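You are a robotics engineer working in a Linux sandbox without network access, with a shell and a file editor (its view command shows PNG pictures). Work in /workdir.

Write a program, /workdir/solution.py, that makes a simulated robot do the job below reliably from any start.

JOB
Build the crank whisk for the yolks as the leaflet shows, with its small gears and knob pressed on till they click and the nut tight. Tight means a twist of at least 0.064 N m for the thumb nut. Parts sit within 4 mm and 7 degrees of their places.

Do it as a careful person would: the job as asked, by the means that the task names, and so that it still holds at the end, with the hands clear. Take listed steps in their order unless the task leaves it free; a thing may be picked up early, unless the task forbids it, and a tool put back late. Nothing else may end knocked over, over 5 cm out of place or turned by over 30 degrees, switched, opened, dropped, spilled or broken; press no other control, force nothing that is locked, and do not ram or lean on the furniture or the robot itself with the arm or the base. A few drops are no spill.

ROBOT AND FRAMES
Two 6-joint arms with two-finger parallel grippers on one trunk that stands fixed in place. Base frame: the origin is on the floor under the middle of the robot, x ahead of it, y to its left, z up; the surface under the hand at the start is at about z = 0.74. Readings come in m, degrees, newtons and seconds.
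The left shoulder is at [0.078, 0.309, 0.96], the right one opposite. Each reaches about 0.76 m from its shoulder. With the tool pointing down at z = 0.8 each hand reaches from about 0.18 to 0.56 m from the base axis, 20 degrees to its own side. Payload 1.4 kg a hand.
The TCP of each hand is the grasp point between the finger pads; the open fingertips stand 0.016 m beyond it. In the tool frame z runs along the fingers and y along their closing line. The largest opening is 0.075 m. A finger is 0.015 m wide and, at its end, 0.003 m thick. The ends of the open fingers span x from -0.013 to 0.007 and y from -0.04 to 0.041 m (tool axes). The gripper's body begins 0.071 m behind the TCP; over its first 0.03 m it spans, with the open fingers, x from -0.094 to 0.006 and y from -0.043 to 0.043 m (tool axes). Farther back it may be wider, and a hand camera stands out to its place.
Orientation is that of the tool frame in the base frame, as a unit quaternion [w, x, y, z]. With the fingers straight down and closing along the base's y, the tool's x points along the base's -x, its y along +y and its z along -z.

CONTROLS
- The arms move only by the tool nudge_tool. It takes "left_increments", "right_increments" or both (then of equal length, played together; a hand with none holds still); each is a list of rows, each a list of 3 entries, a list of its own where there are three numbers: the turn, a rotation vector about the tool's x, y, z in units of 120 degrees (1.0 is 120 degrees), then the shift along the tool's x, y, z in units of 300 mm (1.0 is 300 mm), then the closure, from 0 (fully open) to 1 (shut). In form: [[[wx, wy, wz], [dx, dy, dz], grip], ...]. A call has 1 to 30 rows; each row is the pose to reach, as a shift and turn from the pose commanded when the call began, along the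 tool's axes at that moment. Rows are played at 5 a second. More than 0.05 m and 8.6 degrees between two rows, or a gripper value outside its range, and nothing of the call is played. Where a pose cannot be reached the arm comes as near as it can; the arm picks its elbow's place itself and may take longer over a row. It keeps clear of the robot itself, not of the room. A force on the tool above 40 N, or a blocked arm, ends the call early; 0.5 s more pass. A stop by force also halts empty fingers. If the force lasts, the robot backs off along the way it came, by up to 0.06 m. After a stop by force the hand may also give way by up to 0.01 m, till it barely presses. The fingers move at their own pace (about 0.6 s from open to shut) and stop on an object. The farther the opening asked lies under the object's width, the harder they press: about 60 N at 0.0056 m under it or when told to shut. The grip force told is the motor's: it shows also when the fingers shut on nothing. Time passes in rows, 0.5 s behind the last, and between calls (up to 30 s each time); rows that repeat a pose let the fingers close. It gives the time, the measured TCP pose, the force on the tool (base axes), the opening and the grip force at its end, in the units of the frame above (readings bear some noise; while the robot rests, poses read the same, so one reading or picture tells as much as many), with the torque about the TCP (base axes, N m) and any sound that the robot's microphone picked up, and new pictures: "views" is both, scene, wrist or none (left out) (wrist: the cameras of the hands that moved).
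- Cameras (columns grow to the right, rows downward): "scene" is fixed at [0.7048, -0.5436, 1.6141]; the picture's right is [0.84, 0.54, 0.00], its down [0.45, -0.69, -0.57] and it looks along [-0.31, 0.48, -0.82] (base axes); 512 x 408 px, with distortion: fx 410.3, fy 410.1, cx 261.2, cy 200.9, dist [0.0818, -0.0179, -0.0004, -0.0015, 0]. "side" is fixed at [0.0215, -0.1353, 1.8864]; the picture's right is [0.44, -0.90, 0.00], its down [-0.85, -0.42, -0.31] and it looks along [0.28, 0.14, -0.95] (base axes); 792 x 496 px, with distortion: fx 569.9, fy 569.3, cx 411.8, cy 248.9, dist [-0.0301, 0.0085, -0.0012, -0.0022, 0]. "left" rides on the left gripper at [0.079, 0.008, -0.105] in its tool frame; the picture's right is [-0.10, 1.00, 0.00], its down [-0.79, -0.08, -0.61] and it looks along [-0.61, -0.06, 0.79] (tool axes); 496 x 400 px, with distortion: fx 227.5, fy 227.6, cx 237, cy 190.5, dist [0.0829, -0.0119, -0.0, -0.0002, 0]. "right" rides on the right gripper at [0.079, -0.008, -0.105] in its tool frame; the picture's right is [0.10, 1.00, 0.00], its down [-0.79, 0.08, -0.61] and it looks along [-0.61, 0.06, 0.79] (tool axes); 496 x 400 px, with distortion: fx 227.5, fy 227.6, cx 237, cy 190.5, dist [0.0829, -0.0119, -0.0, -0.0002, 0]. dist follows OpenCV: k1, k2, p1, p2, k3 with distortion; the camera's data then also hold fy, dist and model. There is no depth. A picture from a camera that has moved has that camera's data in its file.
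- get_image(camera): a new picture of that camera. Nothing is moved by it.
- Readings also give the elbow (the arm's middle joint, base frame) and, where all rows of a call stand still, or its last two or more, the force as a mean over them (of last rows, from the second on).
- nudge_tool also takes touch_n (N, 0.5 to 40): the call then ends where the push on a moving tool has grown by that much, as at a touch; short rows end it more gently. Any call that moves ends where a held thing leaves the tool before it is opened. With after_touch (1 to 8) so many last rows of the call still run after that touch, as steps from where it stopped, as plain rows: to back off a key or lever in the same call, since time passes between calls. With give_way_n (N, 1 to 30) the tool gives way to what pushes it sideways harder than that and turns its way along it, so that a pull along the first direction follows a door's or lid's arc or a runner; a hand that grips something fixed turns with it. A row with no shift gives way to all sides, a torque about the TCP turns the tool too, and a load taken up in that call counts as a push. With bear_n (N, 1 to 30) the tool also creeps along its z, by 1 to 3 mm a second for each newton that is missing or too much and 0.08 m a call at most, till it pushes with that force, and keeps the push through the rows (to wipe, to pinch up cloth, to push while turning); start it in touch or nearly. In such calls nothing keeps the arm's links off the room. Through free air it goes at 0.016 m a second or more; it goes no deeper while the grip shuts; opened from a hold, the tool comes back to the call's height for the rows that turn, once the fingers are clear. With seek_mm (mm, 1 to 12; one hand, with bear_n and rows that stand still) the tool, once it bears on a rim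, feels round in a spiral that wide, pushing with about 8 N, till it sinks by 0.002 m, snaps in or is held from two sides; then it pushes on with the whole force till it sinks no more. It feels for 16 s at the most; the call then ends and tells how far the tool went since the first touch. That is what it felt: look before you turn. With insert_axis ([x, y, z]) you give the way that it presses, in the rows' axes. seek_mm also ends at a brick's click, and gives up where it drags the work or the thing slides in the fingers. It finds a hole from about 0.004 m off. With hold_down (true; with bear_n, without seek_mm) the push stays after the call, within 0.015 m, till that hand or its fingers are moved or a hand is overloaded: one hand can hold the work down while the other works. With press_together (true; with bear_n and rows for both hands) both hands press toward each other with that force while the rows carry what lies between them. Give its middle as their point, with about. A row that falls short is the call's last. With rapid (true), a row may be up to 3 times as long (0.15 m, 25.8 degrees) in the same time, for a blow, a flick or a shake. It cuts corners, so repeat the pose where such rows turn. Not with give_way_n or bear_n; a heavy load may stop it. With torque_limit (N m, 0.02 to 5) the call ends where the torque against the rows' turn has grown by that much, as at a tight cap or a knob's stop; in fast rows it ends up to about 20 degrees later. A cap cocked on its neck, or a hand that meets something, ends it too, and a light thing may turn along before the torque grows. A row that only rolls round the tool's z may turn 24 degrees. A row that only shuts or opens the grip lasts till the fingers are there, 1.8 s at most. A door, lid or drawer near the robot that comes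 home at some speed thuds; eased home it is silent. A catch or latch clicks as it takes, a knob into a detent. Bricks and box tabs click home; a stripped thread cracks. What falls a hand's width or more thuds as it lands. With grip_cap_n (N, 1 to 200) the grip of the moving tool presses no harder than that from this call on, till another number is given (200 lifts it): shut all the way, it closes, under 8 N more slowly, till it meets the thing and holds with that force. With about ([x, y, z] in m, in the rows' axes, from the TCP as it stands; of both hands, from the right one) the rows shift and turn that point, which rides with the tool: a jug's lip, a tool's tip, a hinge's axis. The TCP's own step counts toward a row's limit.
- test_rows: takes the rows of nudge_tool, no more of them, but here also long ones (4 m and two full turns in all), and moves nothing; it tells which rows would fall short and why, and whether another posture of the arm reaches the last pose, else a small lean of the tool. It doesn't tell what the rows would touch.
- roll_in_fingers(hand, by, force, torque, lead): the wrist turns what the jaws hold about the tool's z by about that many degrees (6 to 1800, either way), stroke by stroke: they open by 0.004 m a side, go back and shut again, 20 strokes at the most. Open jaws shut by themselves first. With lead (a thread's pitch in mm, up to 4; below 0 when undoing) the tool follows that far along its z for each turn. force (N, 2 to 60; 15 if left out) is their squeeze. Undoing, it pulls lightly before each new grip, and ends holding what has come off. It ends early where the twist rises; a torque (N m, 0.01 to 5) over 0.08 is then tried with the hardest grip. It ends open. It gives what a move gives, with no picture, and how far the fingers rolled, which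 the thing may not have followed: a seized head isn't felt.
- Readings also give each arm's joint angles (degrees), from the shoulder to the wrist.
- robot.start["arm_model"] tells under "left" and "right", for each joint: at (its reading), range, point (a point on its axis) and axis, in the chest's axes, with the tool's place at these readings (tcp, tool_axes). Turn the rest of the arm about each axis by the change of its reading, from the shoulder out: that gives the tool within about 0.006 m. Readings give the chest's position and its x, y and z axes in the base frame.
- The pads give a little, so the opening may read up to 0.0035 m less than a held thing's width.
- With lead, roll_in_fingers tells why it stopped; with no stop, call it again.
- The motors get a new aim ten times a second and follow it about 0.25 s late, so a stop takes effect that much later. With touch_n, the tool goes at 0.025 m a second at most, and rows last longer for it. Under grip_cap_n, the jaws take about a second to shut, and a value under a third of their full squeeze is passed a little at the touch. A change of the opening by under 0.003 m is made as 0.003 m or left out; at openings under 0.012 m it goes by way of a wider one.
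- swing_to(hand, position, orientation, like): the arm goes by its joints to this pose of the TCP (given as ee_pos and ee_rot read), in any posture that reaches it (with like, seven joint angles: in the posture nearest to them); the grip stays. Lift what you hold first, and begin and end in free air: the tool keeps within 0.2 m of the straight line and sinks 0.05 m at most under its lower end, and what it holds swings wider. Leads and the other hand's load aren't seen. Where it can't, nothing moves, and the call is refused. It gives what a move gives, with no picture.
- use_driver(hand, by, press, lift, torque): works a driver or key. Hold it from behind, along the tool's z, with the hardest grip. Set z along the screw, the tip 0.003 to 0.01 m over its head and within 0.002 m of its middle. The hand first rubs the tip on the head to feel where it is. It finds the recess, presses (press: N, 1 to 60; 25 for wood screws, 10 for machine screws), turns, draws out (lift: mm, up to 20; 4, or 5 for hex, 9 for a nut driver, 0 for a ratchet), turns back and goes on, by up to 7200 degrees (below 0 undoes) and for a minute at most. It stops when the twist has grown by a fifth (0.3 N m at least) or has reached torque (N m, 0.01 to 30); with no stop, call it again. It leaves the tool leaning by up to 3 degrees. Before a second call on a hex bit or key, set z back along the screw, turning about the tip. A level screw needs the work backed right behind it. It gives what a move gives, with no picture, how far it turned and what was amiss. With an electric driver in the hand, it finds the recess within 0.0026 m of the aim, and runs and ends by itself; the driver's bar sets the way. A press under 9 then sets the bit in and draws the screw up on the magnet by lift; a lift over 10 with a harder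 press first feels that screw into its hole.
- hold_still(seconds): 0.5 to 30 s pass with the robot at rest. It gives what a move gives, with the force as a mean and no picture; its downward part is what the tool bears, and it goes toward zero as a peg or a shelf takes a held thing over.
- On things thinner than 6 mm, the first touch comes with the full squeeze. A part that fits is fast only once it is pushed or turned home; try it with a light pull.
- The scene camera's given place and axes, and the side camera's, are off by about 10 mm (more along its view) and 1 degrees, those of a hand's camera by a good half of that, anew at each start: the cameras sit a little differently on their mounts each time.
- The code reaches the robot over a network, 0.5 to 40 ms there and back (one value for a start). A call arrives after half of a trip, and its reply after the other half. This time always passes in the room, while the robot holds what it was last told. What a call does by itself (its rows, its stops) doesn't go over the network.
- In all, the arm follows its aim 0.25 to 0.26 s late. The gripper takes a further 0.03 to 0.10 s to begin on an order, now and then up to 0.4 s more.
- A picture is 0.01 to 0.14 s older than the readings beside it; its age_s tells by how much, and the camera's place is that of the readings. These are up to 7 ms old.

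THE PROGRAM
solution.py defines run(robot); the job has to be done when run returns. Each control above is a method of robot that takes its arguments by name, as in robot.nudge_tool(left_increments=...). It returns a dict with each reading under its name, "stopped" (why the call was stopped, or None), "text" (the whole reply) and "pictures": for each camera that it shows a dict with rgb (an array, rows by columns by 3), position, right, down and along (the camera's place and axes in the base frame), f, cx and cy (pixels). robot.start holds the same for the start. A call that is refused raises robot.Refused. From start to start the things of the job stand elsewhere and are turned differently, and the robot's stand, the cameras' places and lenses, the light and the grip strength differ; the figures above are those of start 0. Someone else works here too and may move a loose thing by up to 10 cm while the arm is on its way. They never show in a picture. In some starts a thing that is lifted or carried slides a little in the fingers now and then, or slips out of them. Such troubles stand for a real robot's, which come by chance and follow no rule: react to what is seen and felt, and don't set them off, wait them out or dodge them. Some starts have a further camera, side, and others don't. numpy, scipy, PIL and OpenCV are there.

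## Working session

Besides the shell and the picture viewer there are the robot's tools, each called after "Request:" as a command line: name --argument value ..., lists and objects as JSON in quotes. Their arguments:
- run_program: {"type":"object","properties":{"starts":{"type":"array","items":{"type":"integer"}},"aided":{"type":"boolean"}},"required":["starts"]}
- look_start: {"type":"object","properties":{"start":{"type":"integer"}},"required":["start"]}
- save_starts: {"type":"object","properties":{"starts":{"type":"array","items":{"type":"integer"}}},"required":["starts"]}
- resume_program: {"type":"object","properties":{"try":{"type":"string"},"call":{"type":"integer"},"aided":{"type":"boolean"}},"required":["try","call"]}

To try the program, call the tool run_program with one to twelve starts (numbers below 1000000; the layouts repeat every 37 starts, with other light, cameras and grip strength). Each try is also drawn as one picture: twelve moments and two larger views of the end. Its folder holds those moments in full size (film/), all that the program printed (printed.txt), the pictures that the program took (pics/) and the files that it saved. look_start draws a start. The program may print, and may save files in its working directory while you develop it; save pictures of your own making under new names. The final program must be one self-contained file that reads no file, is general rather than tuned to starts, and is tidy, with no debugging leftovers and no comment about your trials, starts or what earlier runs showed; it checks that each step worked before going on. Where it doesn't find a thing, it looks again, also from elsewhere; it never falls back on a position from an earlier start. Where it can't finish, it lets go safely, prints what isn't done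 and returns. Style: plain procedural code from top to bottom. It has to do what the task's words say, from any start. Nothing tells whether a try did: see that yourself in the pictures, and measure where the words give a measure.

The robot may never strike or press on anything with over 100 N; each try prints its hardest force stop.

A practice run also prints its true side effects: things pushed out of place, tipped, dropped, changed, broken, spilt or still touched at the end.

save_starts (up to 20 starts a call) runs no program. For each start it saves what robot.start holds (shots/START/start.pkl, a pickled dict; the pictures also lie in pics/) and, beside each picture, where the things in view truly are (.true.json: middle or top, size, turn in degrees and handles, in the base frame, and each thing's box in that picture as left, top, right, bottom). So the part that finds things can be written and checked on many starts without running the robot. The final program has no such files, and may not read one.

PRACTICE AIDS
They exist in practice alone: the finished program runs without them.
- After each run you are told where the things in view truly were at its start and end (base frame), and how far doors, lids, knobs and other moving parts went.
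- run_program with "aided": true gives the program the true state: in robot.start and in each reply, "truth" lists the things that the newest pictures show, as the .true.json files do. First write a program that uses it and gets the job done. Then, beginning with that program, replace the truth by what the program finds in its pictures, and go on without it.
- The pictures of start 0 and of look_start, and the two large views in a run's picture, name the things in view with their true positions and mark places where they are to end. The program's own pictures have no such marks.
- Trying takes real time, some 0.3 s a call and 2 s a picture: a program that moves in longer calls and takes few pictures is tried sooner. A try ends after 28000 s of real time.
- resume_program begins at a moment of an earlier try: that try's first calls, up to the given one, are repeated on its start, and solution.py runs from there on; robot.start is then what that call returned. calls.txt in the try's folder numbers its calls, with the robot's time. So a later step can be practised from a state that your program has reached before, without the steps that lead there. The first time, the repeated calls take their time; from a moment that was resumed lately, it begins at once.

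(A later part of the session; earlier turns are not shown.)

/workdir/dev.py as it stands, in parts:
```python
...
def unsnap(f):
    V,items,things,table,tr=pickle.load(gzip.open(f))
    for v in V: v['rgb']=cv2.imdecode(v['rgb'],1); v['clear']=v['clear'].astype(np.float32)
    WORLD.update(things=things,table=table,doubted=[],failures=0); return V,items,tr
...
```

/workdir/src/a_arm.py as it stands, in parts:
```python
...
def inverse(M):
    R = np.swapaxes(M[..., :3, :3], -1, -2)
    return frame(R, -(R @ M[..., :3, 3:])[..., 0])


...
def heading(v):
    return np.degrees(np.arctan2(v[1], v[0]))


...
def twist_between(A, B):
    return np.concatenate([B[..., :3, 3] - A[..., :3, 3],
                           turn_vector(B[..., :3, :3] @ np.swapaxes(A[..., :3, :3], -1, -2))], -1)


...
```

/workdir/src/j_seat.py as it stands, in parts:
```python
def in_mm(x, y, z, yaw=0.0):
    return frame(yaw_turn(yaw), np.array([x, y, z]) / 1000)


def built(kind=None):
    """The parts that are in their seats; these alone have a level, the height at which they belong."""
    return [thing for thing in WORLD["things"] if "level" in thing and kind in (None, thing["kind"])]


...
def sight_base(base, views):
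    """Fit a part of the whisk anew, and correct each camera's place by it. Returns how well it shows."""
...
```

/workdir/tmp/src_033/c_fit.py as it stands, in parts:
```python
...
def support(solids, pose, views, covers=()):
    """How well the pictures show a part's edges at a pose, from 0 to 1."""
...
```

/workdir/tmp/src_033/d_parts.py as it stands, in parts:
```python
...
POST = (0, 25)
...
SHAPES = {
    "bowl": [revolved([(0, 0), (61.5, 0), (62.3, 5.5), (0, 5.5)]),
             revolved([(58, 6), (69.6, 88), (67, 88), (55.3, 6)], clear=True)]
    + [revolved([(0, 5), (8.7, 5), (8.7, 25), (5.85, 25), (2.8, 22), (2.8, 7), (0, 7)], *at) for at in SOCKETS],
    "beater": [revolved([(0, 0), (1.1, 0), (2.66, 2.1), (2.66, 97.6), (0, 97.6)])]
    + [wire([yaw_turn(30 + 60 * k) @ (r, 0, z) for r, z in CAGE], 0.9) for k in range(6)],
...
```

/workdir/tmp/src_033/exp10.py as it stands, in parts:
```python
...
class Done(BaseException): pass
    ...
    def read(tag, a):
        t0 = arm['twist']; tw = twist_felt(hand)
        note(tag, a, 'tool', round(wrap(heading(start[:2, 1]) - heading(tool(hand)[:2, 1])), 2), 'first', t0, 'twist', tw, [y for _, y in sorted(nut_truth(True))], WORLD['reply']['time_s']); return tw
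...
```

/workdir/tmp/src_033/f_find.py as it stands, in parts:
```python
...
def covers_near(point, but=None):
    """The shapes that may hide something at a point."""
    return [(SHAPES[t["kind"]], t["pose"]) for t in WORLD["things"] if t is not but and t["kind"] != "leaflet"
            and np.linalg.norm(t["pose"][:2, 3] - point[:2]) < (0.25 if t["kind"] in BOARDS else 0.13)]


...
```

```bash
cd /workdir && cat src/d_parts.py; cat src/i_carry.py
```

```text
def toothed(count, root, tip, root_width, tip_width):
    corners = ((root, -root_width), (tip, -tip_width), (tip, tip_width), (root, root_width))
    return [yaw_turn(360 * k / count)[:2, :2] @ corner for k in range(count) for corner in corners]


def block(x0, x1, y0, y1, low, high):
    return prism([(x0, y0), (x1, y0), (x1, y1), (x0, y1)], low, high)


def surface(solids, spacing=0.0025):
    """Points spread over shapes, to keep clear of."""
    points = []
    for solid in solids:
        if solid["kind"] == "wire":
            points.append(along_lines(solid["path"][:-1], solid["path"][1:], spacing)[0])
        elif solid["kind"] == "prism":
            flat = solid["outline"]
            grid = np.stack(np.meshgrid(*[np.arange(a, b, spacing) for a, b in zip(flat.min(0), flat.max(0))]), -1)
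            grid = grid.reshape(-1, 2)
            grid = grid[inside([solid], np.c_[grid, np.full(len(grid), (solid["low"] + solid["high"]) / 2)])]
            rim = along_lines(flat, np.roll(flat, -1, 0), spacing)[0]
            levels = np.linspace(solid["low"], solid["high"], 2 + int((solid["high"] - solid["low"]) / spacing))
            points += [np.c_[grid, np.full(len(grid), z)] for z in levels[[0, -1]]]
            points += [np.c_[rim, np.full(len(rim), z)] for z in levels]
        else:
            profile = solid["profile"]
            for r, z in np.r_[profile, along_lines(profile, np.roll(profile, -1, 0), spacing)[0]]:
                angle = np.arange(0, 1, 1 / np.ceil(1 + 6.3 * r / spacing)) * 2 * np.pi
                points.append(solid["at"] + np.c_[r * np.cos(angle), r * np.sin(angle), z + 0 * angle])
    return np.concatenate(points)


# Sizes are in mm, from the middle of each part's foot.
SOCKETS = [(21, -16), (-21, -16)]
POST = (0, 25)
CAGE = [(3, 19.7), (14.7, 22.4), (19.1, 32.1), (18.2, 46), (10.7, 56), (3, 65.3)]
SHAPES = {
    "bowl": [revolved([(0, 0), (61.5, 0), (62.3, 5.5), (0, 5.5)]),
             revolved([(58, 6), (69.6, 88), (67, 88), (55.3, 6)], clear=True)]
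    + [revolved([(0, 5), (8.7, 5), (8.7, 25), (5.85, 25), (2.8, 22), (2.8, 7), (0, 7)], *at) for at in SOCKETS],
    "beater": [revolved([(0, 0), (1.1, 0), (2.66, 2.1), (2.66, 97.6), (0, 97.6)])]
    + [wire([yaw_turn(30 + 60 * k) @ (r, 0, z) for r, z in CAGE], 0.9) for k in range(6)],
    "lid": [revolved([(0, 0), (65.5, 0), (65.5, 8.9), (73.4, 8.9), (74.55, 20.8), (68.5, 20.8), (68.5, 15), (0, 15)]),
            revolved([(0, 14), (4.8, 14), (4.8, 69), (2.8, 69.5), (2.5, 79), (0, 79)], *POST),
            block(-126.5, -73, -10.7, 10.7, 12, 24.5)]
    + [revolved([(0, 14.9), (3.4, 14.9), (3.4, 15.05), (0, 15.05)], *at) for at in SOCKETS],
    "small gear": [prism(toothed(12, 10.14, 13.41, 1.83, 0.96), 0, 10),
                   revolved([(0, 9.99), (7.5, 9.99), (7.5, 15), (6.4, 16), (0, 16)])],
    "drive gear": [prism(toothed(33, 32.1, 35.15, 2.0, 0.8), 0, 8.8),
                   revolved([(5.1, 8.79), (10.25, 8.79), (10.25, 36.5), (8, 36.5), (8, 52), (5.1, 52)])],
    "cover": [revolved([(0, 0), (67.5, 0), (67.5, 19.4), (0, 19.4)], clear=True),
              revolved([(11.6, 22), (17, 22), (17, 35), (11.6, 35)], *POST)],
    "crank": [revolved([(8.4, 0), (15, 0), (15, 15.8), (8.4, 15.8)]),
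              prism([(12, -7.45)] + [(57.8 + 7.45 * np.sin(a), -7.45 * np.cos(a)) for a in np.linspace(0, np.pi, 7)]
                    + [(12, 7.45)], 0, 3.3),
              revolved([(0, 1), (3.83, 1), (3.83, 17.3), (1.9, 20), (0, 20)], 58.1, 0)],
    "nut": [revolved([(3.05, 0), (13.55, 0), (13.55, 3), (12.3, 3.5), (12.3, 14.9), (3.05, 14.9)])],
    "knob": [revolved([(6.1, 0), (9.4, 0), (9.55, 15.3), (12.3, 22), (12.36, 31.7), (11, 34.4), (6.7, 38.1), (0, 38.1),
                       (0, 16), (4.3, 16), (4.3, 2)])],
    "green board": [block(-135, 135, -155, 155, 0, 10)],
    "wooden board": [block(-125, 125, -145, 145, 0, 10)]
    + [revolved([(3, 9), (11, 9), (11, 26), (3, 26)], x, -102) for x in (-50, 50)],
    "leaflet": [block(-210, 210, 0, 285, -3, 0)],
}
HULLS = dict(SHAPES, **{
    "beater": [SHAPES["beater"][0], revolved([(r + 0.5, z) for r, z in CAGE])],
    "small gear": [revolved([(0, 0), (11.5, 0), (11.5, 8), (10.5, 10), (7.5, 10), (7.5, 16), (0, 16)])],
    "cover": [revolved([(66, 0), (67.5, 0), (67.5, 19.4), (0, 19.4), (0, 18.5), (66, 18.5)]), SHAPES["cover"][1]],
    "drive gear": [revolved([(0, 0), (33.5, 0), (33.5, 9), (0, 9)]), SHAPES["drive gear"][1]],
})
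SKINS = {kind: surface(solids, 0.006 if kind == "leaflet" else 0.0025) for kind, solids in HULLS.items()}
BOARDS = ("green board", "wooden board")

# count: how many there are; shade: redness, blueness and lightness against the table (None for steel);
# spot, size: the middle of its patch in a picture, and its blur; yaw_step: how finely its turn is searched;
# repeat: after how many degrees it looks the same; rests: the tilts at which it lies still, the usual one first;
# support: the share of its edges that pictures of it show at the least.
KINDS = {
    "bowl": dict(count=1, shade=(-0.57, -0.02, -0.28), spot=(0, 0, 5), size=40, yaw_step=6, repeat=360,
                 rests=[0], support=0.42),
    "lid": dict(count=1, shade=(-0.66, -0.01, -0.1), spot=(0, 0, 15), size=45, yaw_step=4, repeat=360,
                rests=[0], support=0.55),
    "drive gear": dict(count=1, shade=(0.85, -0.23, -0.48), spot=(0, 0, 12), size=18, yaw_step=3.6, repeat=360 / 33,
                       rests=[0, 120], support=0.3),
    "small gear": dict(count=2, shade=(0.26, -1.02, -0.6), spot=(0, 0, 8), size=6, yaw_step=10, repeat=30,
                       rests=[0, 117, 180], support=0.24),
    "nut": dict(count=1, shade=(0, 0, -0.97), spot=(0, 0, 7), size=6, yaw_step=360, repeat=360,
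                rests=[0, 92, 180], support=0.58),
    "knob": dict(count=1, shade=(0.25, -0.37, -0.15), spot=(0, 0, 21), size=6, yaw_step=360, repeat=360,
                 rests=[82, 0, 180], support=0.45),
    "cover": dict(count=1, shade=(0.04, -0.12, 0.15), spot=(0, 25, 34), size=2, yaw_step=5, repeat=360,
                  rests=[0], support=0.42),
    "beater": dict(count=2, shade=None, spot=(0, 0, 44), size=8, yaw_step=20, repeat=60,
                   rests=[105], support=0.4),
    "crank": dict(count=1, shade=None, spot=(12, 0, 8), size=8, yaw_step=8, repeat=360,
                  rests=[0], support=0.48),
}


def forget(thing):
    WORLD["things"][:] = [other for other in WORLD["things"] if other is not thing]


def seek(kind, around=None):
    """Search for a missing part, and any others: first near a place, if one is given, then all over the table."""
    for radius, least in ((0.17, 0.75), (2, 0.7), (2, 0.2))[around is None:]:
        cells = table_cells(0.03)
        if radius < 1:
            cells = cells[np.linalg.norm((cells - around)[:, :2], axis=1) < radius]
        if kind in missing_kinds() and len(cells) and WORLD["sweeps"] < 12:
            WORLD["sweeps"] += 0.25 if radius < 1 else 1
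            find_parts(sweep(cells), cells.min(0)[:2] - 0.03, cells.max(0)[:2] + 0.03, least, 7)
            note("seek", radius, missing_kinds(), WORLD["fits"])  #dev


def inspect(thing):
    """Fit a loose part anew in close pictures, and return these. If it is not there, it is sought instead."""
    kind, spot = thing["kind"], spot_of(thing["kind"], thing["pose"])
    views, covers = close_views(thing), covers_near(spot, thing)
    fits = [polish(kind, thing["pose"], views, covers)]
    if fits[0][0] < 1.3 or len(KINDS[kind]["rests"]) > 1:
        fits.append(locate(kind, views, spot, 0.03 if thing.get("unsettled") else 0.008, KINDS[kind]["rests"], covers))
    score, pose = max(fits, key=lambda fit: fit[0])
    thing.update(pose=pose, trust=score, unsettled=False, seen=WORLD["reply"]["time_s"])
    note("inspect", kind, [round(f[0], 2) for f in fits], "trust", thing["trust"], "moved", 1000 * (spot_of(kind, pose) - spot), "tilt", angle_between(pose[:3, 2], UP))  #dev
    snap("inspect " + kind, views, [(kind, pose)])  #dev
    if score < max(0.75 - 0.08 * doubts_of(kind, pose), 0.55):
        WORLD["doubted"].append((kind, spot))
        forget(thing)
        seek(kind, spot)
        return None
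    return views


def loose_parts():
    held = [id(arm["held"]) for arm in ARMS.values()]
    return [thing for thing in WORLD["things"] if thing["kind"] in KINDS and "level" not in thing and id(thing) not in held]


def recheck(point, reach, but=None, age=150):
    """Look again at the loose parts that may have been moved to within reach of a point, unless they were seen
    less than some seconds ago. True if all lie as known."""
    unmoved = True
    for thing in loose_parts():
        kind, spot = thing["kind"], spot_of(thing["kind"], thing["pose"])
        distance = np.linalg.norm((skin_points(kind, thing["pose"]) - point)[:, :2], axis=1).min()
        if thing is not but and distance < reach + 0.1 and WORLD["reply"]["time_s"] >= thing.get("seen", -age) + age:
            unmoved &= inspect(thing) is not None and np.linalg.norm(spot_of(kind, thing["pose"]) - spot) < 0.008
    return unmoved


def room_for(thing, pose):
    """Whether a place meant for a thing is still as free as it was thought to be."""
    middle = spot_of(thing["kind"], pose)
    return recheck(middle, np.linalg.norm((skin_points(thing["kind"], pose) - middle)[:, :2], axis=1).max(), thing)


def go_to(hand, goal, **options):
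    if not travel(hand, joints_for(hand, goal), **options):
        raise Trouble(f"the {hand} hand finds no way")


def settle(hand, goal, tolerance=0.0006, free=True):
    """Bring the tool exactly to a pose."""
    for _ in range(4):
        if move(hand, goal, free=free)["stopped"]:
            raise Trouble(f"the {hand} hand was stopped: {WORLD['reply']['stopped']}")
        if np.linalg.norm((tool(hand) - goal)[:3, 3]) < tolerance:
            break


def lower(hand, goal, heights, speed=0.006):
    """Go down to a pose by way of some heights over it. False if something holds the tool up."""
    WORLD["place"] = goal[:3, 3]
    for height in heights:
        for extra in (0, 0.002, 0.005):
            if move(hand, shifted(goal, UP * (height - extra)), speed, free=height > 0.005 and not extra)["stopped"]:
                raise Trouble(f"the {hand} hand was stopped: {WORLD['reply']['stopped']}")
            over = tool(hand)[2, 3] - goal[2, 3] - height
            if not 0.0025 < over < 0.01:
                break
        if over > 0.0025:
            note("held up at", height, 1000 * (tool(hand) - goal)[:3, 3])  #dev
            return False
    return True


def lift(hand, height):
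    """Go straight up as far as the arm allows, by height at the most."""
    poses = shifted(np.tile(tool(hand), (8, 1, 1)), np.arange(1, 9)[:, None] * UP * height / 8)
    count = np.cumprod(joint_margin(joints_for(hand, poses)) > 0.5).sum()
    return move(hand, poses[max(count, 1) - 1], 0.01)


def let_go(hand):
    """Open the fingers a little and leave what they held where it is."""
    arm = ARMS[hand]
    thing = arm["held"]
    thing["pose"] = tool(hand) @ arm["hold"]
    unloaded = arm["aim"] - load_lead(hand, arm["q"])
    play_rows(hand, [unloaded] * 5, [arm["grip"]] * 2 + [grip_for(opening(thing["kind"]))] * 3)
    arm["held"] = None


def still_held(hand):
    arm = ARMS[hand]
    width = HANDLING[arm["held"]["kind"]]["width"] / 1000
    return min(0.4 * width - 0.0012, width - 0.006) < arm["gap"] < width + 0.005 and arm["gap"] >= width - 0.0048


def pick(hand, thing, grasp, views):
    """Take a thing with a grasp, after a last look from above it, and lift it."""
    arm, kind = ARMS[hand], thing["kind"]
    set_grip(hand, grip_for(opening(kind)))
    go_to(hand, shifted(thing["pose"] @ grasp, UP * HOVER), rest=2)
    pose, last, covers = thing["pose"], look_past(hand), covers_near(thing["pose"][:3, 3], thing)
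    note("in sight", in_sight(thing, last))  #dev
    if in_sight(thing, last) > 0.5:
        pose = fit_pose(SHAPES[kind], pose, [last] + views, [1, 1, 0.3, 1, 1, 1], covers, (3, 2, 1.5))
        pose = apparent_pose(SHAPES[kind], pose, last, 2.0, 0.3, covers)
        note("hover", kind, shown(kind, pose, [last], covers), 1000 * (pose - thing["pose"])[:3, 3])  #dev
        snap("hover " + kind, [last], [(kind, pose)])  #dev
        if shown(kind, pose, [last], covers) < 0.55:
            raise Trouble(f"the {kind} is no longer where it was")
    thing["unsettled"], goal = True, pose @ grasp
    if not lower(hand, goal, (0.025, 0.008)):
        raise Trouble(f"something is in the way to the {kind}")
    settle(hand, shifted(goal, UP * 0.008), 0.001)
    if not lower(hand, goal, (0,), 0.004):
        raise Trouble(f"the fingers do not get round the {kind}")
    if np.linalg.norm((tool(hand) - goal)[:3, 3] + 0.0005 * UP) > 0.001:
        settle(hand, shifted(goal, -0.0005 * UP), 0.001, False)
    if np.linalg.norm((tool(hand) - goal)[:3, 3]) > 0.004:
        raise Trouble(f"something pushes the fingers off the {kind}")
    shut_on(hand, HANDLING[kind]["width"] / 1000)
    if np.linalg.norm((tool(hand) - goal)[:3, 3]) > 0.008:
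        set_grip(hand, grip_for(opening(kind)))
        raise Trouble(f"the fingers have met something other than the {kind}")
    hold = inverse(tool(hand)) @ pose
    centred = (inverse(grasp) - hold)[1, 3]
    arm.update(held=thing, hold=shifted(hold, (0, centred, 0)))
    note("gripped", kind, "gap", 1000 * arm["gap"], arm["squeeze"], "off", 1000 * (tool(hand) - goal)[:3, 3])  #dev
    if not still_held(hand) or lift(hand, HOVER)["stopped"] or not still_held(hand):
        raise Trouble(f"the {kind} is not in the fingers")


def carry_goal(hand, pose, rise):
    """The cost and the pose of the best way for the tool to lower what it holds into a pose."""
    arm = ARMS[hand]
    kind, hold, spins = arm["held"]["kind"], arm["hold"], np.zeros(1)
    if HANDLING[kind]["round"]:
        hold, spins = hold @ frame(yaw_turn(heading(hold[1, :2]) - 90)), np.arange(0, 360, 5)
    goals = levelled(kind, pose) @ frame(turn(np.radians(spins)[:, None] * UP)) @ inverse(hold)
    costs = with_leeway(pose_costs(hand, goals, opening(kind), rise, obstacles()), 1) + 4 * goals[:, 2, 1] ** 2
    if np.isinf(costs).all():
        q = rough_joints(hand, goals)
        rooms = [joint_margin(q), joint_margin(rough_joints(hand, shifted(goals, UP * rise))) + 1,
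                 500 * body_room(hand, q) + 1, 500 * ball_room(*arm_balls(hand, q), obstacles(), 0.01),
                 1000 * hand_room(goals, hand_balls(arm["gap"]), obstacles()) + 2]
        costs = 100 + goals[:, 2, 2] - np.minimum(rooms, 3).min(0) - 0.1 * np.minimum(rooms, 6).sum(0)
    return costs.min(), goals[costs.argmin()]


def put(hand, pose):
    """Set what a hand holds down in a pose."""
    thing, goal = ARMS[hand]["held"], carry_goal(hand, pose, HOVER)[1]
    go_to(hand, shifted(goal, UP * HOVER))
    if lower(hand, goal, (0.02, 0.006)):
        lower(hand, goal, (-0.001,), 0.003)
    note("put", thing["kind"], 1000 * (tool(hand) - goal)[:3, 3], "gap", 1000 * ARMS[hand]["gap"])  #dev
    let_go(hand)
    if 1 < angle_between(pose[:3, 2], UP) < 45:
        thing["pose"] = set_down(thing["kind"], np.eye(3), spot_of(thing["kind"], thing["pose"]))
    lift(hand, HOVER + 0.02)


def put_aside(hand):
    """Set what a hand holds down in any free place."""
    thing = ARMS[hand]["held"]
    for _ in range(2):
        thing["pose"], options = tool(hand) @ ARMS[hand]["hold"], []
        for rest, releases in resting_places(hand, hand, thing, 4, 0.12):
            as_held = set_down(thing["kind"], thing["pose"][:3, :3], spot_of(thing["kind"], rest))
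            releases += [(extra + 3, shifted(pose, UP * 0.005)) for extra, pose in releases] + [(20, as_held)]
            options += [(extra + carry_goal(hand, pose, HOVER)[0], pose) for extra, pose in releases]
        if not options:
            raise Trouble(f"there is no free place for the {thing['kind']}")
        pose = min(options, key=lambda option: option[0])[1]
        if not free_hands() or WORLD["failures"] > 4 or room_for(thing, pose):
            break
    put(hand, pose)


def put_here(hand):
    """Lower what a hand holds till something bears it, and let it go."""
    arm = ARMS[hand]
    drop = place(tool(hand) @ arm["hold"], SKINS[arm["held"]["kind"]])[:, 2].min() - TABLE
    lower(hand, shifted(tool(hand), -UP * drop), np.arange(0, drop, 0.005)[::-1])
    let_go(hand)
    lift(hand, HOVER)


def loose(kind):
    """The best known loose part of a kind; it is sought if there is none."""
    for _ in range(2):
        things = [thing for thing in loose_parts() if thing["kind"] == kind]
        if things:
            return max(things, key=lambda thing: thing["trust"] + thing.get("shifts", 0))
        seek(kind)
    raise Trouble(f"no {kind} is to be seen")


def fetch(kind, seat):
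    """Take a part so that it can be brought to its seat, by way of handier places if need be. Returns the hand."""
    for _ in range(8):
        thing = loose(kind)
        WORLD["place"] = spot_of(kind, thing["pose"])
        views = inspect(thing)
        if views:
            hand, grasp, release = plan_grasp(thing, seat)
            if release is None:
                pick(hand, thing, grasp, views)
                return hand
            if room_for(thing, release):
                pick(hand, thing, grasp, views)
                put(hand, release)
                thing["shifts"] = thing.get("shifts", 0) + 1
    raise Trouble(f"the {kind} cannot be taken the right way round")
```

```bash
cd /workdir && for d in runs/0{29,30,33,37}_start*; do python - "$d" <<'E'
import sys,re
L=open(sys.argv[1]+'/log.txt').read().split('\n'); out=[]; on=False
for i,l in enumerate(L):
    if 'gripped knob' in l: on=True; out=[]
    if on and 'base crank' in l and 'hold knob' in L[i+1]:
        m=re.search(r'crank (\S+) \[(.*?)\]',l); out.append(f"{float(m[1]):.2f}/{float(m[2].split()[2]):.1f}")
    if on and 'insert' in l: out.append(l.split('error')[1].replace('  ',' '))
    if on and 'check knob' in l: out.append(l.split('knob')[1][:6]); break
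print(sys.argv[1][5:],*out)
E
done
```

```text
029_start16 1.08/-0.4 1.15/0.4 1.20/0.1 1.21/2.7  [ 1.99 -0.01 1.54 0. ]  1.479
029_start17
029_start18
029_start19
029_start20 1.07/-2.3 1.13/0.6 1.23/0.7 1.27/-0.5  [0.92 1.61 2.86 0. ]  1.582
029_start21 1.14/-1.0 1.13/-0.5 1.28/-0.7  [1.26 0.77 2.01 0. ]  1.579
029_start22 1.03/1.3 0.97/0.2 0.86/-0.2 1.00/0.2 0.75/4.0  [0.34 1.  1.24 0. ]  1.651
029_start23 1.18/0.7 1.11/0.3 1.05/-1.9  [ 0.45 -0.26 0.4  0. ]  1.501
029_start24 1.09/-0.6 1.05/0.2 1.23/2.4  [1.84 0.48 1.01 0. ]  1.571
029_start25 1.15/1.0 1.03/0.1 1.14/1.2  [1.91 0.03 0.44 0. ]  1.469
030_start17 1.45/-0.9 1.35/0.3 1.33/0.2 1.33/-0.4 1.21/-1.7  [2.02 4.86 4.27 0. ] 1.09/-0.6 1.26/-0.2  [2.  1.78 1.24 0. ]  1.683
030_start18 1.06/-0.1 1.08/0.4 1.16/4.1  [3.79 1.17 1.55 0. ]  1.428
030_start19 1.18/0.8 1.22/0.0 1.06/1.0  [3.56 1.07 0.83 0. ]  1.678
030_start26 1.31/-0.0 1.29/-1.0 1.28/0.9  [2.4 2.61 2.6 0. ]  1.555
030_start27 1.13/-7.0 1.12/-2.6 1.05/-1.0 0.96/2.2  [2.71 0.59 1.55 0. ]  1.522
030_start28 1.24/-1.0 1.26/-0.7 1.32/-0.1 1.34/0.7  [0.69 1.35 0.74 0. ]  1.517
030_start29 1.25/-2.2 1.38/-0.5 1.30/0.1 1.33/0.2 1.35/-0.3  [0.47 2.77 3.84 0. ]  1.56 
030_start30 1.01/6.4 0.97/-0.0 0.90/-0.6  [ 1.32 -0.88 5.29 0. ]  1.538
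030_start31 1.07/-0.4 1.05/-0.2 1.16/-5.9  [3.26 1.71 0.78 0. ]  1.53 
030_start32 1.12/-2.6 1.10/0.0 1.09/1.2  [1.77 0.08 0.62 0. ]  1.639
033_start0 1.20/-0.7 1.17/-1.2 1.22/0.4 1.03/-0.7  [0.61 2.22 0.89 0. ]  1.659
033_start1 1.25/0.5 1.34/-0.3 1.37/3.2  [1.39 1.47 1.46 0. ]  1.629
033_start3 1.22/2.7 1.25/-0.4 1.33/0.3 1.25/-0.3 1.41/0.9  [2.29 3.18 3.71 0. ]  1.645
033_start33 1.01/-2.5 1.01/-0.6 1.04/-0.4  [1.52 0.98 5.66 0. ]  1.435
033_start34 1.12/-1.4 1.03/-0.5 1.05/0.0 1.11/1.0 1.22/2.1  [0.49 0.94 2.68 0. ]  1.102
033_start35 0.34/6.5 0.34/2.9 0.29/5.3 0.33/0.7 0.32/5.0 0.26/0.4 0.35/2.7 0.44/-2.1 0.38/5.3 0.40/-5.2 0.56/0.7  [ 2.25 -8.99 0.71 0. ]  1.62 
033_start36 1.06/-3.8 0.94/-1.2 0.94/0.1 1.06/2.1  [2.73 0.66 2.73 0. ]  1.583
033_start4 1.08/-2.3 1.19/-0.1 1.09/-0.1 0.92/0.3  [2.14 1.23 1.18 0. ]  1.511
033_start5 1.11/1.0 1.27/-0.6 1.21/-0.1 1.19/2.1  [2.69 0.75 1.19 0. ]  1.407
033_start6 0.37/-6.4 0.43/-1.0 0.45/0.1 0.60/2.4  [ 0.52 -17.92  0.81  0. ]  1.029
037_start34 1.01/1.0 1.08/0.4 1.04/-0.8  [2.81 0.23 0.48 0. ]  True 
037_start35 1.18/0.2 1.14/-0.1 1.24/3.5  [2.72 0.49 0.48 0. ]  True 
037_start45 0.95/-0.9 0.98/-0.1 1.15/0.0  [0.96 0.88 0.3 0. ]  True 
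037_start46 0.97/3.9 1.01/2.7 1.01/2.2 0.98/-0.3 1.12/5.3  [ 2.26 -1.06 0.98 0. ]  False
037_start47 1.13/-0.6 1.06/0.1 1.19/0.3  [3.43 0.15 0.75 0. ]  True 
037_start48 1.04/-0.9 1.14/-0.0 0.92/4.4  [3.91 0.16 1.75 0. ]  True 
037_start50 1.17/1.4 1.10/0.1 1.15/-0.1 1.16/0.2 0.99/0.5  [2.38 6.38 3.92 0. ] 1.12/-0.9 1.02/2.0  [3.47 0.26 3.12 0. ]  True 
037_start6 1.27/0.3 1.26/-0.0 1.18/1.4  [1.1 0.74 0.12 0. ]  True 
```

```bash
cd /workdir && grep -n "def covers_near" -A12 src/*.py | cut -d- -f3- ; grep -n "def shown" -A8 src/*.py | cut -d- -f3-; grep -n "def look_past" -A30 src/*.py | cut -d- -f3-; grep -n "def peer" -B2 -A45 src/g_look.py
```

```text
src/f_find.py:166:def covers_near(point, but=None):
    """The shapes that may hide something at a point."""
    return [(SHAPES[t["kind"]], t["pose"]) for t in WORLD["things"] if t is not but and t["kind"] != "leaflet"
            and np.linalg.norm(t["pose"][:2, 3] - point[:2]) < (0.25 if t["kind"] in BOARDS else 0.13)]


def polish(kind, pose, views, covers):
    """Fit a loose part closely, given that it lies on something. Returns the trust in its pose, and that pose."""
    solids = SHAPES[kind]
    pose = free = fit_pose(solids, pose, views, [3, 3, 3, 6, 6, 6], covers)
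    even = np.ptp(level_at(place(pose, SKINS[kind]))) == 0
    tilt = angle_between(pose[:3, 2], UP)
    lean = min((rest - tilt for rest in KINDS[kind]["rests"]), key=abs)
src/f_find.py:264:def shown(kind, pose, views, covers=()):
    """How well pictures show a part's edges: about 1 or more where it truly is."""
    return support(SHAPES[kind], pose, views, covers) / KINDS[kind]["support"]


def trust(kind, pose, views, covers):
    """How far the edges and the colour in pictures bear a part out: about 1 or more where it truly is."""
    usual = KINDS[kind]["shade"] or (0, 0, 0)
    off = np.linalg.norm((shade_of(kind, pose, views) - usual) * (1, 1, 0.3 * bool(KINDS[kind]["shade"])))
src/g_look.py:38:def look_past(hand, farthest=1.0):
    """A picture in which what the other arm hides, up to some distance, is left out."""
    view = look(hand)
    centres, radii = placed_balls(OTHER[hand], ARMS[OTHER[hand]]["q"])
    depths = (centres - view["camera"][:3, 3]) @ view["camera"][:3, 2]
    near = (depths > 0.03) & (np.linalg.norm(centres - view["camera"][:3, 3], axis=1) < farthest)
    sizes = 1.5 + 1.2 * view["lens"]["f"] * radii[near] / depths[near]
    for spot, size in zip(np.round(8 * project(view, centres[near])), np.round(8 * sizes)):
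        cv2.circle(view["clear"], (int(spot[0]), int(spot[1])), int(size), 0, -1, shift=3)
    return view


def open_sight(eyes, points, centres, radii):
    """The share of some points that balls do not hide, for each of some eyes."""
    sight = points - eyes[:, None]
    lengths = np.linalg.norm(sight, axis=-1, keepdims=True)
    along = (sight / lengths) @ np.swapaxes(centres - eyes[:, None], 1, 2)
    aside = ((centres - eyes[:, None]) ** 2).sum(-1)[:, None] - along ** 2
    return 1 - ((aside < (1.2 * radii) ** 2) & (along > 0) & (along < lengths)).any(-1).mean(-1)


def viewpoints(hands, points, distance, slope, unlike, subject, beside):
    """The best few hands and postures for seeing some points from about some distance."""
    middle, options = (points.min(0) + points.max(0)) / 2, []
    others = obstacles(subject).data
    others = others[(np.linalg.norm(others - middle, axis=1) < distance) & (others[:, 2] > points[:, 2].min() + 0.01)]
    others = others[::max(1, len(others) // 300)]
    for hand in hands:
        q, cameras = view_postures(hand, np.tile(middle, (2500, 1)), distance, 1.7 * distance)
        sight = middle - cameras[:, :3, 3]
        length = np.linalg.norm(sight, axis=1)
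82-
83-
84:def peer(hands, points, distance, slope, unlike=None, subject=None, beside=()):
85-    """Bring the best placed free camera to see some points, and return its hand.
86-
87-    slope is the wanted angle of the view under the level; unlike is a camera whose view this one
88-    should cross; beside are postures of the other arm to keep clear of.
89-    """
90-    for scale in (1, 1.3, 1.7):
91-        for hand, q in viewpoints(hands, points, scale * distance, slope, unlike, subject, beside):
92-            if travel(hand, q, make_way=not len(beside), rest=2):
93-                return hand
94-        note("  no view", scale, hands)  #dev
95-    raise Trouble("no camera can get a view")
96-
97-
98-def skin_points(kind, pose, count=40):
99-    return place(pose, SKINS[kind][np.linspace(0, len(SKINS[kind]) - 1, count).astype(int)])
100-
101-
102-def in_sight(thing, view):
103-    """The share of a thing that no other known thing hides in a picture."""
104-    others = obstacles(thing).data
105-    return open_sight(view["camera"][None, :3, 3], skin_points(thing["kind"], thing["pose"]), others, 0.0015)[0]
106-
107-
108-def free_hands():
109-    return [hand for hand in SIDE if ARMS[hand]["held"] is None]
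110-
111-
112-def close_views(thing, slope=50):
113-    """Two close pictures of a thing from different sides."""
114-    points, views = skin_points(thing["kind"], thing["pose"]), []
115-    distance = 0.15 + 0.45 * np.ptp(SKINS[thing["kind"]], axis=0).max()
116-    beside = [arm["q"] for arm in ARMS.values() if arm["held"] is not None]
117-    for _ in range(2):
118-        hand = peer(free_hands(), points, distance, slope, views[0]["camera"] if views else None, thing, beside)
119-        views.append(look_past(hand))
120-    return views
121-
122-
123-def table_cells(step):
124-    """Places on the table within reach and in front of the leaflet."""
125-    cells = shift_grid(1.2, step, [TABLE])
126-    reach = np.min([np.linalg.norm((cells - shoulder(hand))[:, :2], axis=1) for hand in SIDE], 0)
127-    keep = on_table(cells, 0.005) & (reach < 0.73)
128-    for thing in WORLD["things"]:
129-        if thing["kind"] == "leaflet":
```

```bash
cd /workdir && cat > t.py <<'E'
from dev import *
import copy
for n in ('1463','1475','1481','1485','1509'):
    V,items,tr=unsnap(f'runs/037_start46/s{n}_seatknob.pgz')
    lid,crank=built('lid')[0],built('crank')[0]
    rel=inverse(lid['pose'])@crank['pose']; print(n,'crank in lid',1000*rel[:3,3],heading(rel[:2,0]))
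    c0=[v['camera'].copy() for v in V]; l0=lid['pose'].copy()
    t=time.time(); s=sight_base(lid,V); print(' lid',s,twist_between(l0,lid['pose'])*np.r_[[1000]*3,[57.3]*3],[1000*(v['camera']-c)[:3,3] for v,c in zip(V,c0)],time.time()-t)
    covers=covers_near(crank['pose'][:3,3],crank)
    for v in V:
        print('  ',v['hand'],np.array([support(SHAPES['crank'],lid['pose']@in_mm(*POST,51.5,y),[v],covers) for y in range(-66,-40,1)]))
E
python t.py
```

```text
1463 crank in lid [-1.86 26.95 51.45] -51.61144634550646
 lid 0.8490180360508786 [-1.08  0.39 -0.   -0.   -0.    0.33] [array([-2.02,  2.85, -0.68]), array([-0.08, -0.5 ,  0.03])] 0.8163812160491943
   right [0.23 0.25 0.27 0.28 0.29 0.29 0.29 0.28 0.25 0.24 0.25 0.27 0.33 0.4  0.44 0.46 0.46 0.44 0.39 0.33 0.27 0.28 0.27 0.25 0.24 0.2 ]
   left [0.24 0.23 0.21 0.18 0.21 0.25 0.32 0.34 0.34 0.44 0.47 0.38 0.32 0.36 0.31 0.27 0.25 0.25 0.23 0.23 0.25 0.28 0.24 0.22 0.25 0.27]
1475 crank in lid [-1.34 25.69 51.49] -48.92726094682358
 lid 0.7413264598139329 [ 0.76  0.43 -0.    0.   -0.    0.19] [array([-0.65, -0.98, -2.85]), array([-0.12, -0.37, -0.01])] 0.8333268165588379
   right [0.12 0.12 0.12 0.13 0.13 0.13 0.13 0.13 0.13 0.14 0.16 0.18 0.2  0.21 0.22 0.21 0.22 0.22 0.22 0.23 0.23 0.22 0.21 0.19 0.17 0.15]
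   left [0.23 0.23 0.2  0.2  0.25 0.3  0.34 0.29 0.24 0.35 0.38 0.29 0.24 0.28 0.25 0.17 0.19 0.26 0.25 0.21 0.22 0.26 0.22 0.18 0.2  0.22]
1481 crank in lid [ 0.49 25.63 51.47] -46.704105988768184
 lid 0.7088814639325307 [ 0.85  0.37 -0.02  0.   -0.01  0.04] [array([0.85, 0.21, 0.07]), array([-0.56,  0.27, -0.08])] 0.8007779121398926
   right [0.28 0.29 0.29 0.3  0.3  0.3  0.29 0.29 0.29 0.3  0.31 0.32 0.34 0.38 0.41 0.45 0.47 0.49 0.53 0.55 0.55 0.55 0.53 0.48 0.42 0.36]
   left [0.23 0.21 0.18 0.16 0.18 0.24 0.3  0.29 0.25 0.36 0.4  0.29 0.2  0.26 0.27 0.21 0.2  0.27 0.31 0.29 0.25 0.27 0.23 0.18 0.18 0.2 ]
1485 crank in lid [ 0.16 25.76 51.51] -46.98452067824042
 lid 0.7101164906638837 [ 0.64 -0.16 -0.    0.    0.    0.11] [array([ 0.17, -0.03, -0.19]), array([-1.11, -0.37, -0.07])] 0.8357515335083008
   right [0.31 0.31 0.31 0.31 0.32 0.32 0.32 0.32 0.31 0.3  0.29 0.3  0.33 0.37 0.4  0.43 0.46 0.48 0.5  0.52 0.53 0.54 0.52 0.49 0.45 0.39]
   left [0.26 0.24 0.2  0.19 0.23 0.28 0.34 0.31 0.27 0.39 0.43 0.31 0.24 0.29 0.28 0.23 0.24 0.28 0.27 0.22 0.22 0.28 0.24 0.22 0.23 0.23]
1509 crank in lid [-0.33 25.62 51.43] -41.67397361316388
 lid 0.8496367955411888 [-0.12  0.49 -0.01 -0.   -0.01  0.32] [array([-0.38,  0.3 , -0.56]), array([-0.34, -0.81,  0.26])] 0.7786476612091064
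   right [0.4  0.39 0.39 0.39 0.39 0.38 0.37 0.36 0.35 0.35 0.35 0.35 0.35 0.35 0.34 0.34 0.36 0.37 0.38 0.39 0.4  0.42 0.43 0.43 0.43 0.44]
   left [0.23 0.21 0.21 0.22 0.26 0.29 0.31 0.35 0.37 0.26 0.3  0.23 0.24 0.28 0.27 0.33 0.35 0.33 0.29 0.33 0.35 0.35 0.38 0.39 0.42 0.44]
```

```bash
cd /workdir && W=170 ./L 037_start34 1150 | grep -v "base \|hold " | awk '/tighten/{n++; if(n%3) next} {print}' | head -90
```

```text
== 037_start34
[1150 226s] CHECKPOINT over nut
[1154 227s] change [0.24 0.43 -0.41 -0.24 0.32 -0.17]
[1166 227s] sink -1.5 0.254 [0.36 -0.52]
[1172 228s] insert error [1.34 -0.87 1.52 0. ]
[1184 229s] sight nut 1.103 [0.24 25.82 73.32]
[1184 229s] check nut True [0.85 0.12 0.59 0. ]
[1184 229s] CHECKPOINT before knob
[1190 230s] sight nut 0.9 [-0.87 25.39 71.07]
[1190 230s] nut grip [('l', 0, -30, 205, 5.46), ('l', 6, -115, 110, 4.99), ('l', 6, -210, 25, 5.04), ('l', 12, -110, 105, 4.52), ('l', 12, -25, 45, 3.41), ('l', 20, -105,
[1208 231s] grip nut [-0.04 -0.29 1.67] 23.6
[1212 231s] turn 875 -30 113 0.02 -1.5 None 
[1216 231s] turn 1019 114 204 0.01 -2.2 None 
[1229 231s] grip nut [0.38 -0.29 -1.62] 25.5
[1233 231s] turn 1109 -30 113 0.02 -5.4 None 
[1237 231s] turn 1253 114 204 0.02 -6.1 None 
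[1252 231s] grip nut [0.22 0.71 0.83] 23.6
[1256 231s] turn 1343 -30 114 0.02 -3.8 None 
[1260 231s] turn 1487 114 204 0.04 -4.4 None 
[1277 231s] grip nut [0.2 0.29 -0.22] 25.5
[1281 231s] turn 1577 -30 114 0.04 -5.5 None 
[1285 231s] turn 1721 114 204 0.02 -6.3 None 
[1298 231s] grip nut [0.24 -0.54 0.46] 23.2
[1302 231s] turn 1811 -30 114 0.03 -5.4 None 
[1306 231s] turn 1955 114 204 0.04 -5.8 None 
[1317 231s] grip nut [0.42 -1.16 0.92] 23.6
[1321 231s] turn 2045 -30 54 0.0 -6.2 None 
[1325 231s] turn 2130 55 78 0.0 -6.0 None 
[1329 231s] turn 2154 79 102 0.02 -5.9 None 
[1347 231s] tighten 103.175 102.604 0.05 0.157 
[1365 231s] tighten 104.975 104.0 0.022 0.157 
[1383 231s] tighten 106.775 105.778 0.035 0.157 
[1401 231s] tighten 108.575 107.85 0.037 0.157 
[1419 231s] tighten 110.375 109.55 0.055 0.157 
[1425 231s] turn 2185 110 133 0.06 -6.4 None 
[1443 231s] tighten 134.01 133.081 0.045 0.157 
[1461 231s] tighten 135.81 134.872 0.002 0.157 
[1479 231s] tighten 137.61 136.79 0.02 0.157 
[1497 231s] tighten 139.41 138.729 0.035 0.157 
[1515 231s] tighten 141.21 140.657 0.038 0.157 
[1521 231s] turn 2216 141 164 0.04 -6.7 None 
[1525 231s] turn 2240 165 188 -0.01 -6.7 None 
[1529 231s] turn 2264 189 206 0.03 -6.7 None 
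[1540 231s] grip nut [0.17 -0.36 0.12] 23.6
[1544 231s] turn 2282 -30 -6 0.02 -6.7 None 
[1548 232s] turn 2306 -6 17 0.05 -6.7 None 
[1552 232s] turn 2330 18 41 0.02 -6.8 None 
[1556 232s] turn 2354 42 66 0.0 -6.7 None 
[1560 232s] turn 2378 66 89 0.03 -6.8 None 
[1564 232s] turn 2402 90 114 0.02 -6.8 None 
[1568 232s] turn 2426 114 137 0.04 -7.0 None 
[1572 232s] turn 2450 138 161 0.05 -7.0 None 
[1576 232s] turn 2474 162 186 0.0 -7.1 None 
[1580 232s] turn 2498 186 207 0.03 -7.2 None 
[1591 232s] grip nut [0.23 -0.1 0.41] 23.6
[1595 232s] turn 2519 -30 -6 0.03 -6.6 None 
[1599 232s] turn 2543 -6 17 0.03 -6.7 None 
[1603 232s] turn 2567 18 41 0.03 -6.5 None 
[1607 232s] turn 2591 42 65 0.03 -6.7 None 
[1611 232s] turn 2615 66 90 0.04 -6.8 None 
[1615 232s] turn 2639 90 113 0.04 -6.7 None 
[1619 232s] turn 2663 114 138 0.03 -6.7 None 
[1623 232s] turn 2687 138 161 0.04 -7.0 None 
[1627 232s] turn 2711 162 186 0.05 -7.0 None 
[1631 232s] turn 2735 186 207 0.06 -7.1 None 
[1642 232s] grip nut [-0.08 -0.25 -0.59] 23.6
[1646 232s] turn 2756 -30 -6 0.03 -7.5 None 
[1650 232s] turn 2780 -6 17 0.02 -7.6 None 
[1654 232s] turn 2804 18 41 0.01 -7.6 None 
[1658 232s] turn 2828 42 65 0.05 -7.7 None 
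[1662 232s] turn 2852 66 90 0.06 -7.8 None 
[1666 232s] turn 2876 90 114 0.01 -7.5 None 
[1670 232s] turn 2900 114 138 0.05 -7.8 None 
[1674 232s] turn 2924 138 162 0.02 -8.0 None 
[1678 232s] turn 2948 162 186 0.04 -8.0 None 
[1682 232s] turn 2972 186 207 0.06 -7.8 None 
[1693 232s] grip nut [0.04 0.08 -0.2 ] 23.6
[1697 232s] turn 2993 -30 -7 0.06 -7.4 None 
[1701 232s] > nudge stopped in row 12 (left hand): the torque grew by the amount asked; the commanded pose is now the measured one
[1701 232s] turn 3017 -6 4 -0.04 -6.4 stopped in row 12 (left hand): the torque grew by the amount asked; the commanded pose is now the measured one 
[1719 232s] tighten 4.746 3.536 0.08 0.157 
[1737 232s] tighten 6.546 5.395 0.117 0.157 
[1755 232s] tighten 8.346 6.63 0.13 0.157 
[1773 232s] tighten 10.146 8.297 0.125 0.157 
[1791 232s] tighten 11.946 10.224 0.138 0.157 
[1797 232s] > nudge stopped in row 4 (left hand): the torque grew by the amount asked; the commanded pose is now the measured one
[1797 232s] turn 3033 10 11 -0.04 -6.5 stopped in row 4 (left hand): the torque grew by the amount asked; the commanded pose is now the measured one 
[1815 232s] tighten 11.802 10.808 0.057 0.157 
[1833 233s] tighten 13.602 11.9 0.115 0.157 
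[1847 233s] screwed 3036.013 -0.1 
```

```bash
cd /workdir && W=170 ./L 037_start6 1200 | grep -v "base \|hold " | awk '/tighten/{n++; if(n%3) next} {print}' | head -120
```

```text
== 037_start6
[1213 226s] sink -1.5 1.702 [0.32 0.63]
[1219 227s] insert error [0.12 1.78 0.48 0. ]
[1233 228s] sight nut 1.134 [0. 24.58 73.97]
[1233 229s] check nut True [0.42 0.77 0.35 0. ]
[1233 229s] CHECKPOINT before knob
[1243 230s] sight nut 0.825 [0.19 25.44 69.87]
[1243 230s] nut grip [('l', 0, 0, 75, 4.33), ('l', 6, -115, 105, 4.97), ('l', 6, 0, 45, 3.4), ('l', 12, -110, 105, 4.52), ('l', 12, -5, 35, 2.86), ('l', 20, -95, 90, 3.8)
[1259 230s] grip nut [0.54 0.06 -0.74] 25.6
[1263 230s] turn 1305 -115 29 0.0 -5.2 None 
[1267 230s] turn 1449 29 107 0.04 -5.7 None 
[1278 230s] grip nut [0.03 -0.32 -1.42] 25.2
[1282 230s] turn 1527 -115 29 0.06 -6.7 None 
[1286 230s] turn 1671 29 107 0.06 -6.7 None 
[1297 230s] grip nut [0.51 -0.73 -0.85] 25.4
[1301 230s] turn 1749 -115 29 0.04 -6.7 None 
[1305 230s] turn 1893 29 106 0.03 -7.1 None 
[1320 230s] grip nut [0.38 0.38 -2.08] 25.6
[1324 230s] turn 1971 -115 29 0.06 -8.6 None 
[1328 230s] turn 2115 29 53 -0.02 -8.6 None 
[1332 230s] turn 2139 53 77 0.03 -8.7 None 
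[1350 230s] tighten 77.91 77.832 0.03 0.168 
[1368 230s] tighten 79.71 79.58 0.033 0.168 
[1386 230s] tighten 81.51 81.097 0.01 0.168 
[1404 230s] tighten 83.31 82.746 0.03 0.168 
[1422 230s] tighten 85.11 84.671 0.022 0.168 
[1428 230s] turn 2171 85 107 0.03 -8.9 None 
[1446 231s] tighten 107.844 107.846 0.007 0.168 
[1477 231s] grip nut [0.16 -0.09 2.36] 23.5
[1481 231s] turn 2195 -115 -91 0.01 -4.8 None 
[1487 231s] tighten -91.192 -91.111 -0.023 0.168 
[1505 231s] tighten -89.392 -90.231 0.005 0.168 
[1523 231s] tighten -87.592 -87.957 0.02 0.168 
[1541 231s] tighten -85.792 -86.431 0.013 0.168 
[1559 231s] tighten -83.992 -84.809 0.037 0.168 
[1577 231s] turn 2227 -83 -60 0.02 -5.1 None 
[1581 231s] turn 2251 -59 -36 0.04 -5.1 None 
[1585 231s] turn 2275 -35 -12 0.03 -5.3 None 
[1589 231s] turn 2299 -11 12 0.02 -5.1 None 
[1593 231s] turn 2323 13 36 0.02 -5.2 None 
[1597 231s] turn 2347 37 60 0.05 -5.2 None 
[1601 231s] turn 2371 61 84 0.01 -5.5 None 
[1605 231s] turn 2395 85 106 0.02 -5.5 None 
[1622 231s] grip nut [0.67 -0.3 1.21] 23.7
[1626 231s] turn 2417 -115 -91 0.03 -5.6 None 
[1630 231s] turn 2441 -91 -68 0.02 -5.6 None 
[1634 231s] turn 2465 -67 -43 0.02 -5.7 None 
[1638 231s] turn 2489 -43 -20 0.01 -5.7 None 
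[1642 231s] turn 2513 -19 5 0.07 -5.9 None 
[1646 231s] turn 2537 5 28 0.05 -5.6 None 
[1650 231s] turn 2561 29 53 0.04 -5.8 None 
[1654 231s] turn 2585 53 77 0.05 -5.8 None 
[1658 231s] turn 2609 77 101 0.02 -6.0 None 
[1662 231s] turn 2633 101 107 0.04 -6.0 None 
[1679 231s] grip nut [0.58 -1.08 3.74] 23.3
[1683 231s] turn 2639 -115 -91 0.05 -3.1 None 
[1687 231s] turn 2663 -91 -67 0.02 -3.2 None 
[1691 231s] turn 2687 -67 -44 0.07 -3.7 None 
[1695 231s] turn 2711 -43 -19 0.04 -3.6 None 
[1699 231s] turn 2735 -19 5 -0.02 -3.4 None 
[1703 231s] turn 2759 5 28 0.01 -3.5 None 
[1707 231s] turn 2783 29 52 0.0 -3.7 None 
[1711 231s] turn 2807 53 77 0.03 -3.9 None 
[1715 231s] turn 2831 77 101 0.04 -3.8 None 
[1719 231s] turn 2855 101 107 0.02 -4.0 None 
[1730 232s] grip nut [0.54 -0.86 -0.03] 23.7
[1734 232s] turn 2861 -115 -91 0.03 -6.8 None 
[1738 232s] turn 2885 -91 -67 0.03 -6.7 None 
[1742 232s] turn 2909 -67 -44 0.03 -7.0 None 
[1746 232s] turn 2933 -43 -19 0.03 -6.9 None 
[1750 232s] turn 2957 -19 5 0.05 -7.1 None 
[1754 232s] turn 2981 5 29 -0.02 -7.1 None 
[1758 232s] turn 3005 29 53 0.0 -7.0 None 
[1762 232s] turn 3029 53 77 0.04 -7.0 None 
[1766 232s] turn 3053 77 101 0.05 -7.5 None 
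[1770 232s] turn 3077 101 107 0.04 -7.7 None 
[1783 232s] grip nut [-0.24 0.3 0.22] 23.7
[1787 232s] turn 3083 -115 -91 0.0 -6.6 None 
[1791 232s] turn 3107 -91 -67 0.04 -6.9 None 
[1795 232s] turn 3131 -67 -44 0.05 -6.6 None 
[1799 232s] turn 3155 -43 -19 0.04 -6.6 None 
[1803 232s] turn 3179 -19 4 0.05 -6.7 None 
[1807 232s] turn 3203 5 28 0.03 -6.8 None 
[1811 232s] turn 3227 29 53 0.0 -6.9 None 
[1816 232s] TROUBLE the nut is not tight ['attempt', 'screw_down']
[1824 233s] sight nut 1.131 [0.21 24.87 68.62]
[1824 233s] nut grip [('l', 0, 0, 75, 4.59), ('l', 6, -115, 105, 5.24), ('l', 6, 0, 45, 3.46), ('l', 12, -110, 105, 4.57), ('l', 12, -5, 35, 3.09), ('l', 20, -95, 90, 3.8
[1844 233s] grip nut [0.28 -0.61 0.27] 23.5
[1848 233s] turn 1756 -115 28 0.06 -5.6 None 
[1852 233s] > nudge stopped in row 13 (left hand): the torque grew by the amount asked; the commanded pose is now the measured one
[1852 233s] turn 1900 29 103 -0.06 -5.2 stopped in row 13 (left hand): the torque grew by the amount asked; the commanded pose is now the measured one 
[1858 233s] tighten 102.75 102.964 -0.09 0.177 
[1876 233s] tighten 104.55 103.24 0.03 0.177 
[1894 233s] tighten 106.35 105.138 0.073 0.177 
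[1919 234s] grip nut [0.3 -0.48 0.56] 23.7
[1923 234s] > nudge stopped in row 2 (left hand): the torque grew by the amount asked; the commanded pose is now the measured one
[1923 234s] turn 1976 -115 -114 -0.09 -5.1 stopped in row 2 (left hand): the torque grew by the amount asked; the commanded pose is now the measured one 
[1935 234s] tighten -113.489 -113.924 0.077 0.177 
[1953 234s] tighten -111.689 -113.265 0.22 0.177 
[1955 234s] screwed 1977.821 0.02 
[1968 235s] sight nut 1.147 [1.61 24.66 67.46]
[1975 236s] crank twist 3.695 [('beating', -180.0), ('gear li', 180.0), ('gear co', 178.0), ('crank a', 128.0), ('thumb n', 35.0)]
[1983 237s] inspect knob [0.98, 1.3] trust 1.305 moved [-4.98 1.25 0.3 ] tilt 81.107
[1983 240s] plan knob right direct inf cost 7.508 lean -102 take 2.677 own 4.864 stage
[1989 241s] in sight 0.975
[1989 241s] hover knob 1.268 [0.37 -0.7 0.12]
[2008 241s] gripped knob gap 23.3 59.1 off [0.51 -0.58 3.12]
[2020 241s] put knob [-0.78 0.15 -1.73] gap 23.3
[2030 242s] inspect knob [0.53, 1.55] trust 1.55 moved [-6.58 -2.64 1.73] tilt 81.9
[2030 243s] plan knob right direct 3.064 cost 3.064 lean 48 take 0.602 own 1.978 
[2034 243s] in sight 0.95
[2034 243s] hover knob 1.435 [-0.35 0.03 -0.29]
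[2045 243s] gripped knob gap 23.3 58.3 off [0.43 0.2 -0.45]
[2057 244s] room [42.52 38.89] [9.44] 0.461
[2061 244s] CHECKPOINT over knob
[2065 245s] change [-0.17 0.42 -0.14 0.07 0.02 0.02]
[2085 245s] sink -3.0 1.34 [0.36 0.37]
[2091 246s] insert error [1.1 0.74 0.12 0. ]
[2105 246s] sight knob 1.589 [58.33 -1.05 4.24]
[2122 247s] press 8 [-0.83 0.48 -2.14]
```

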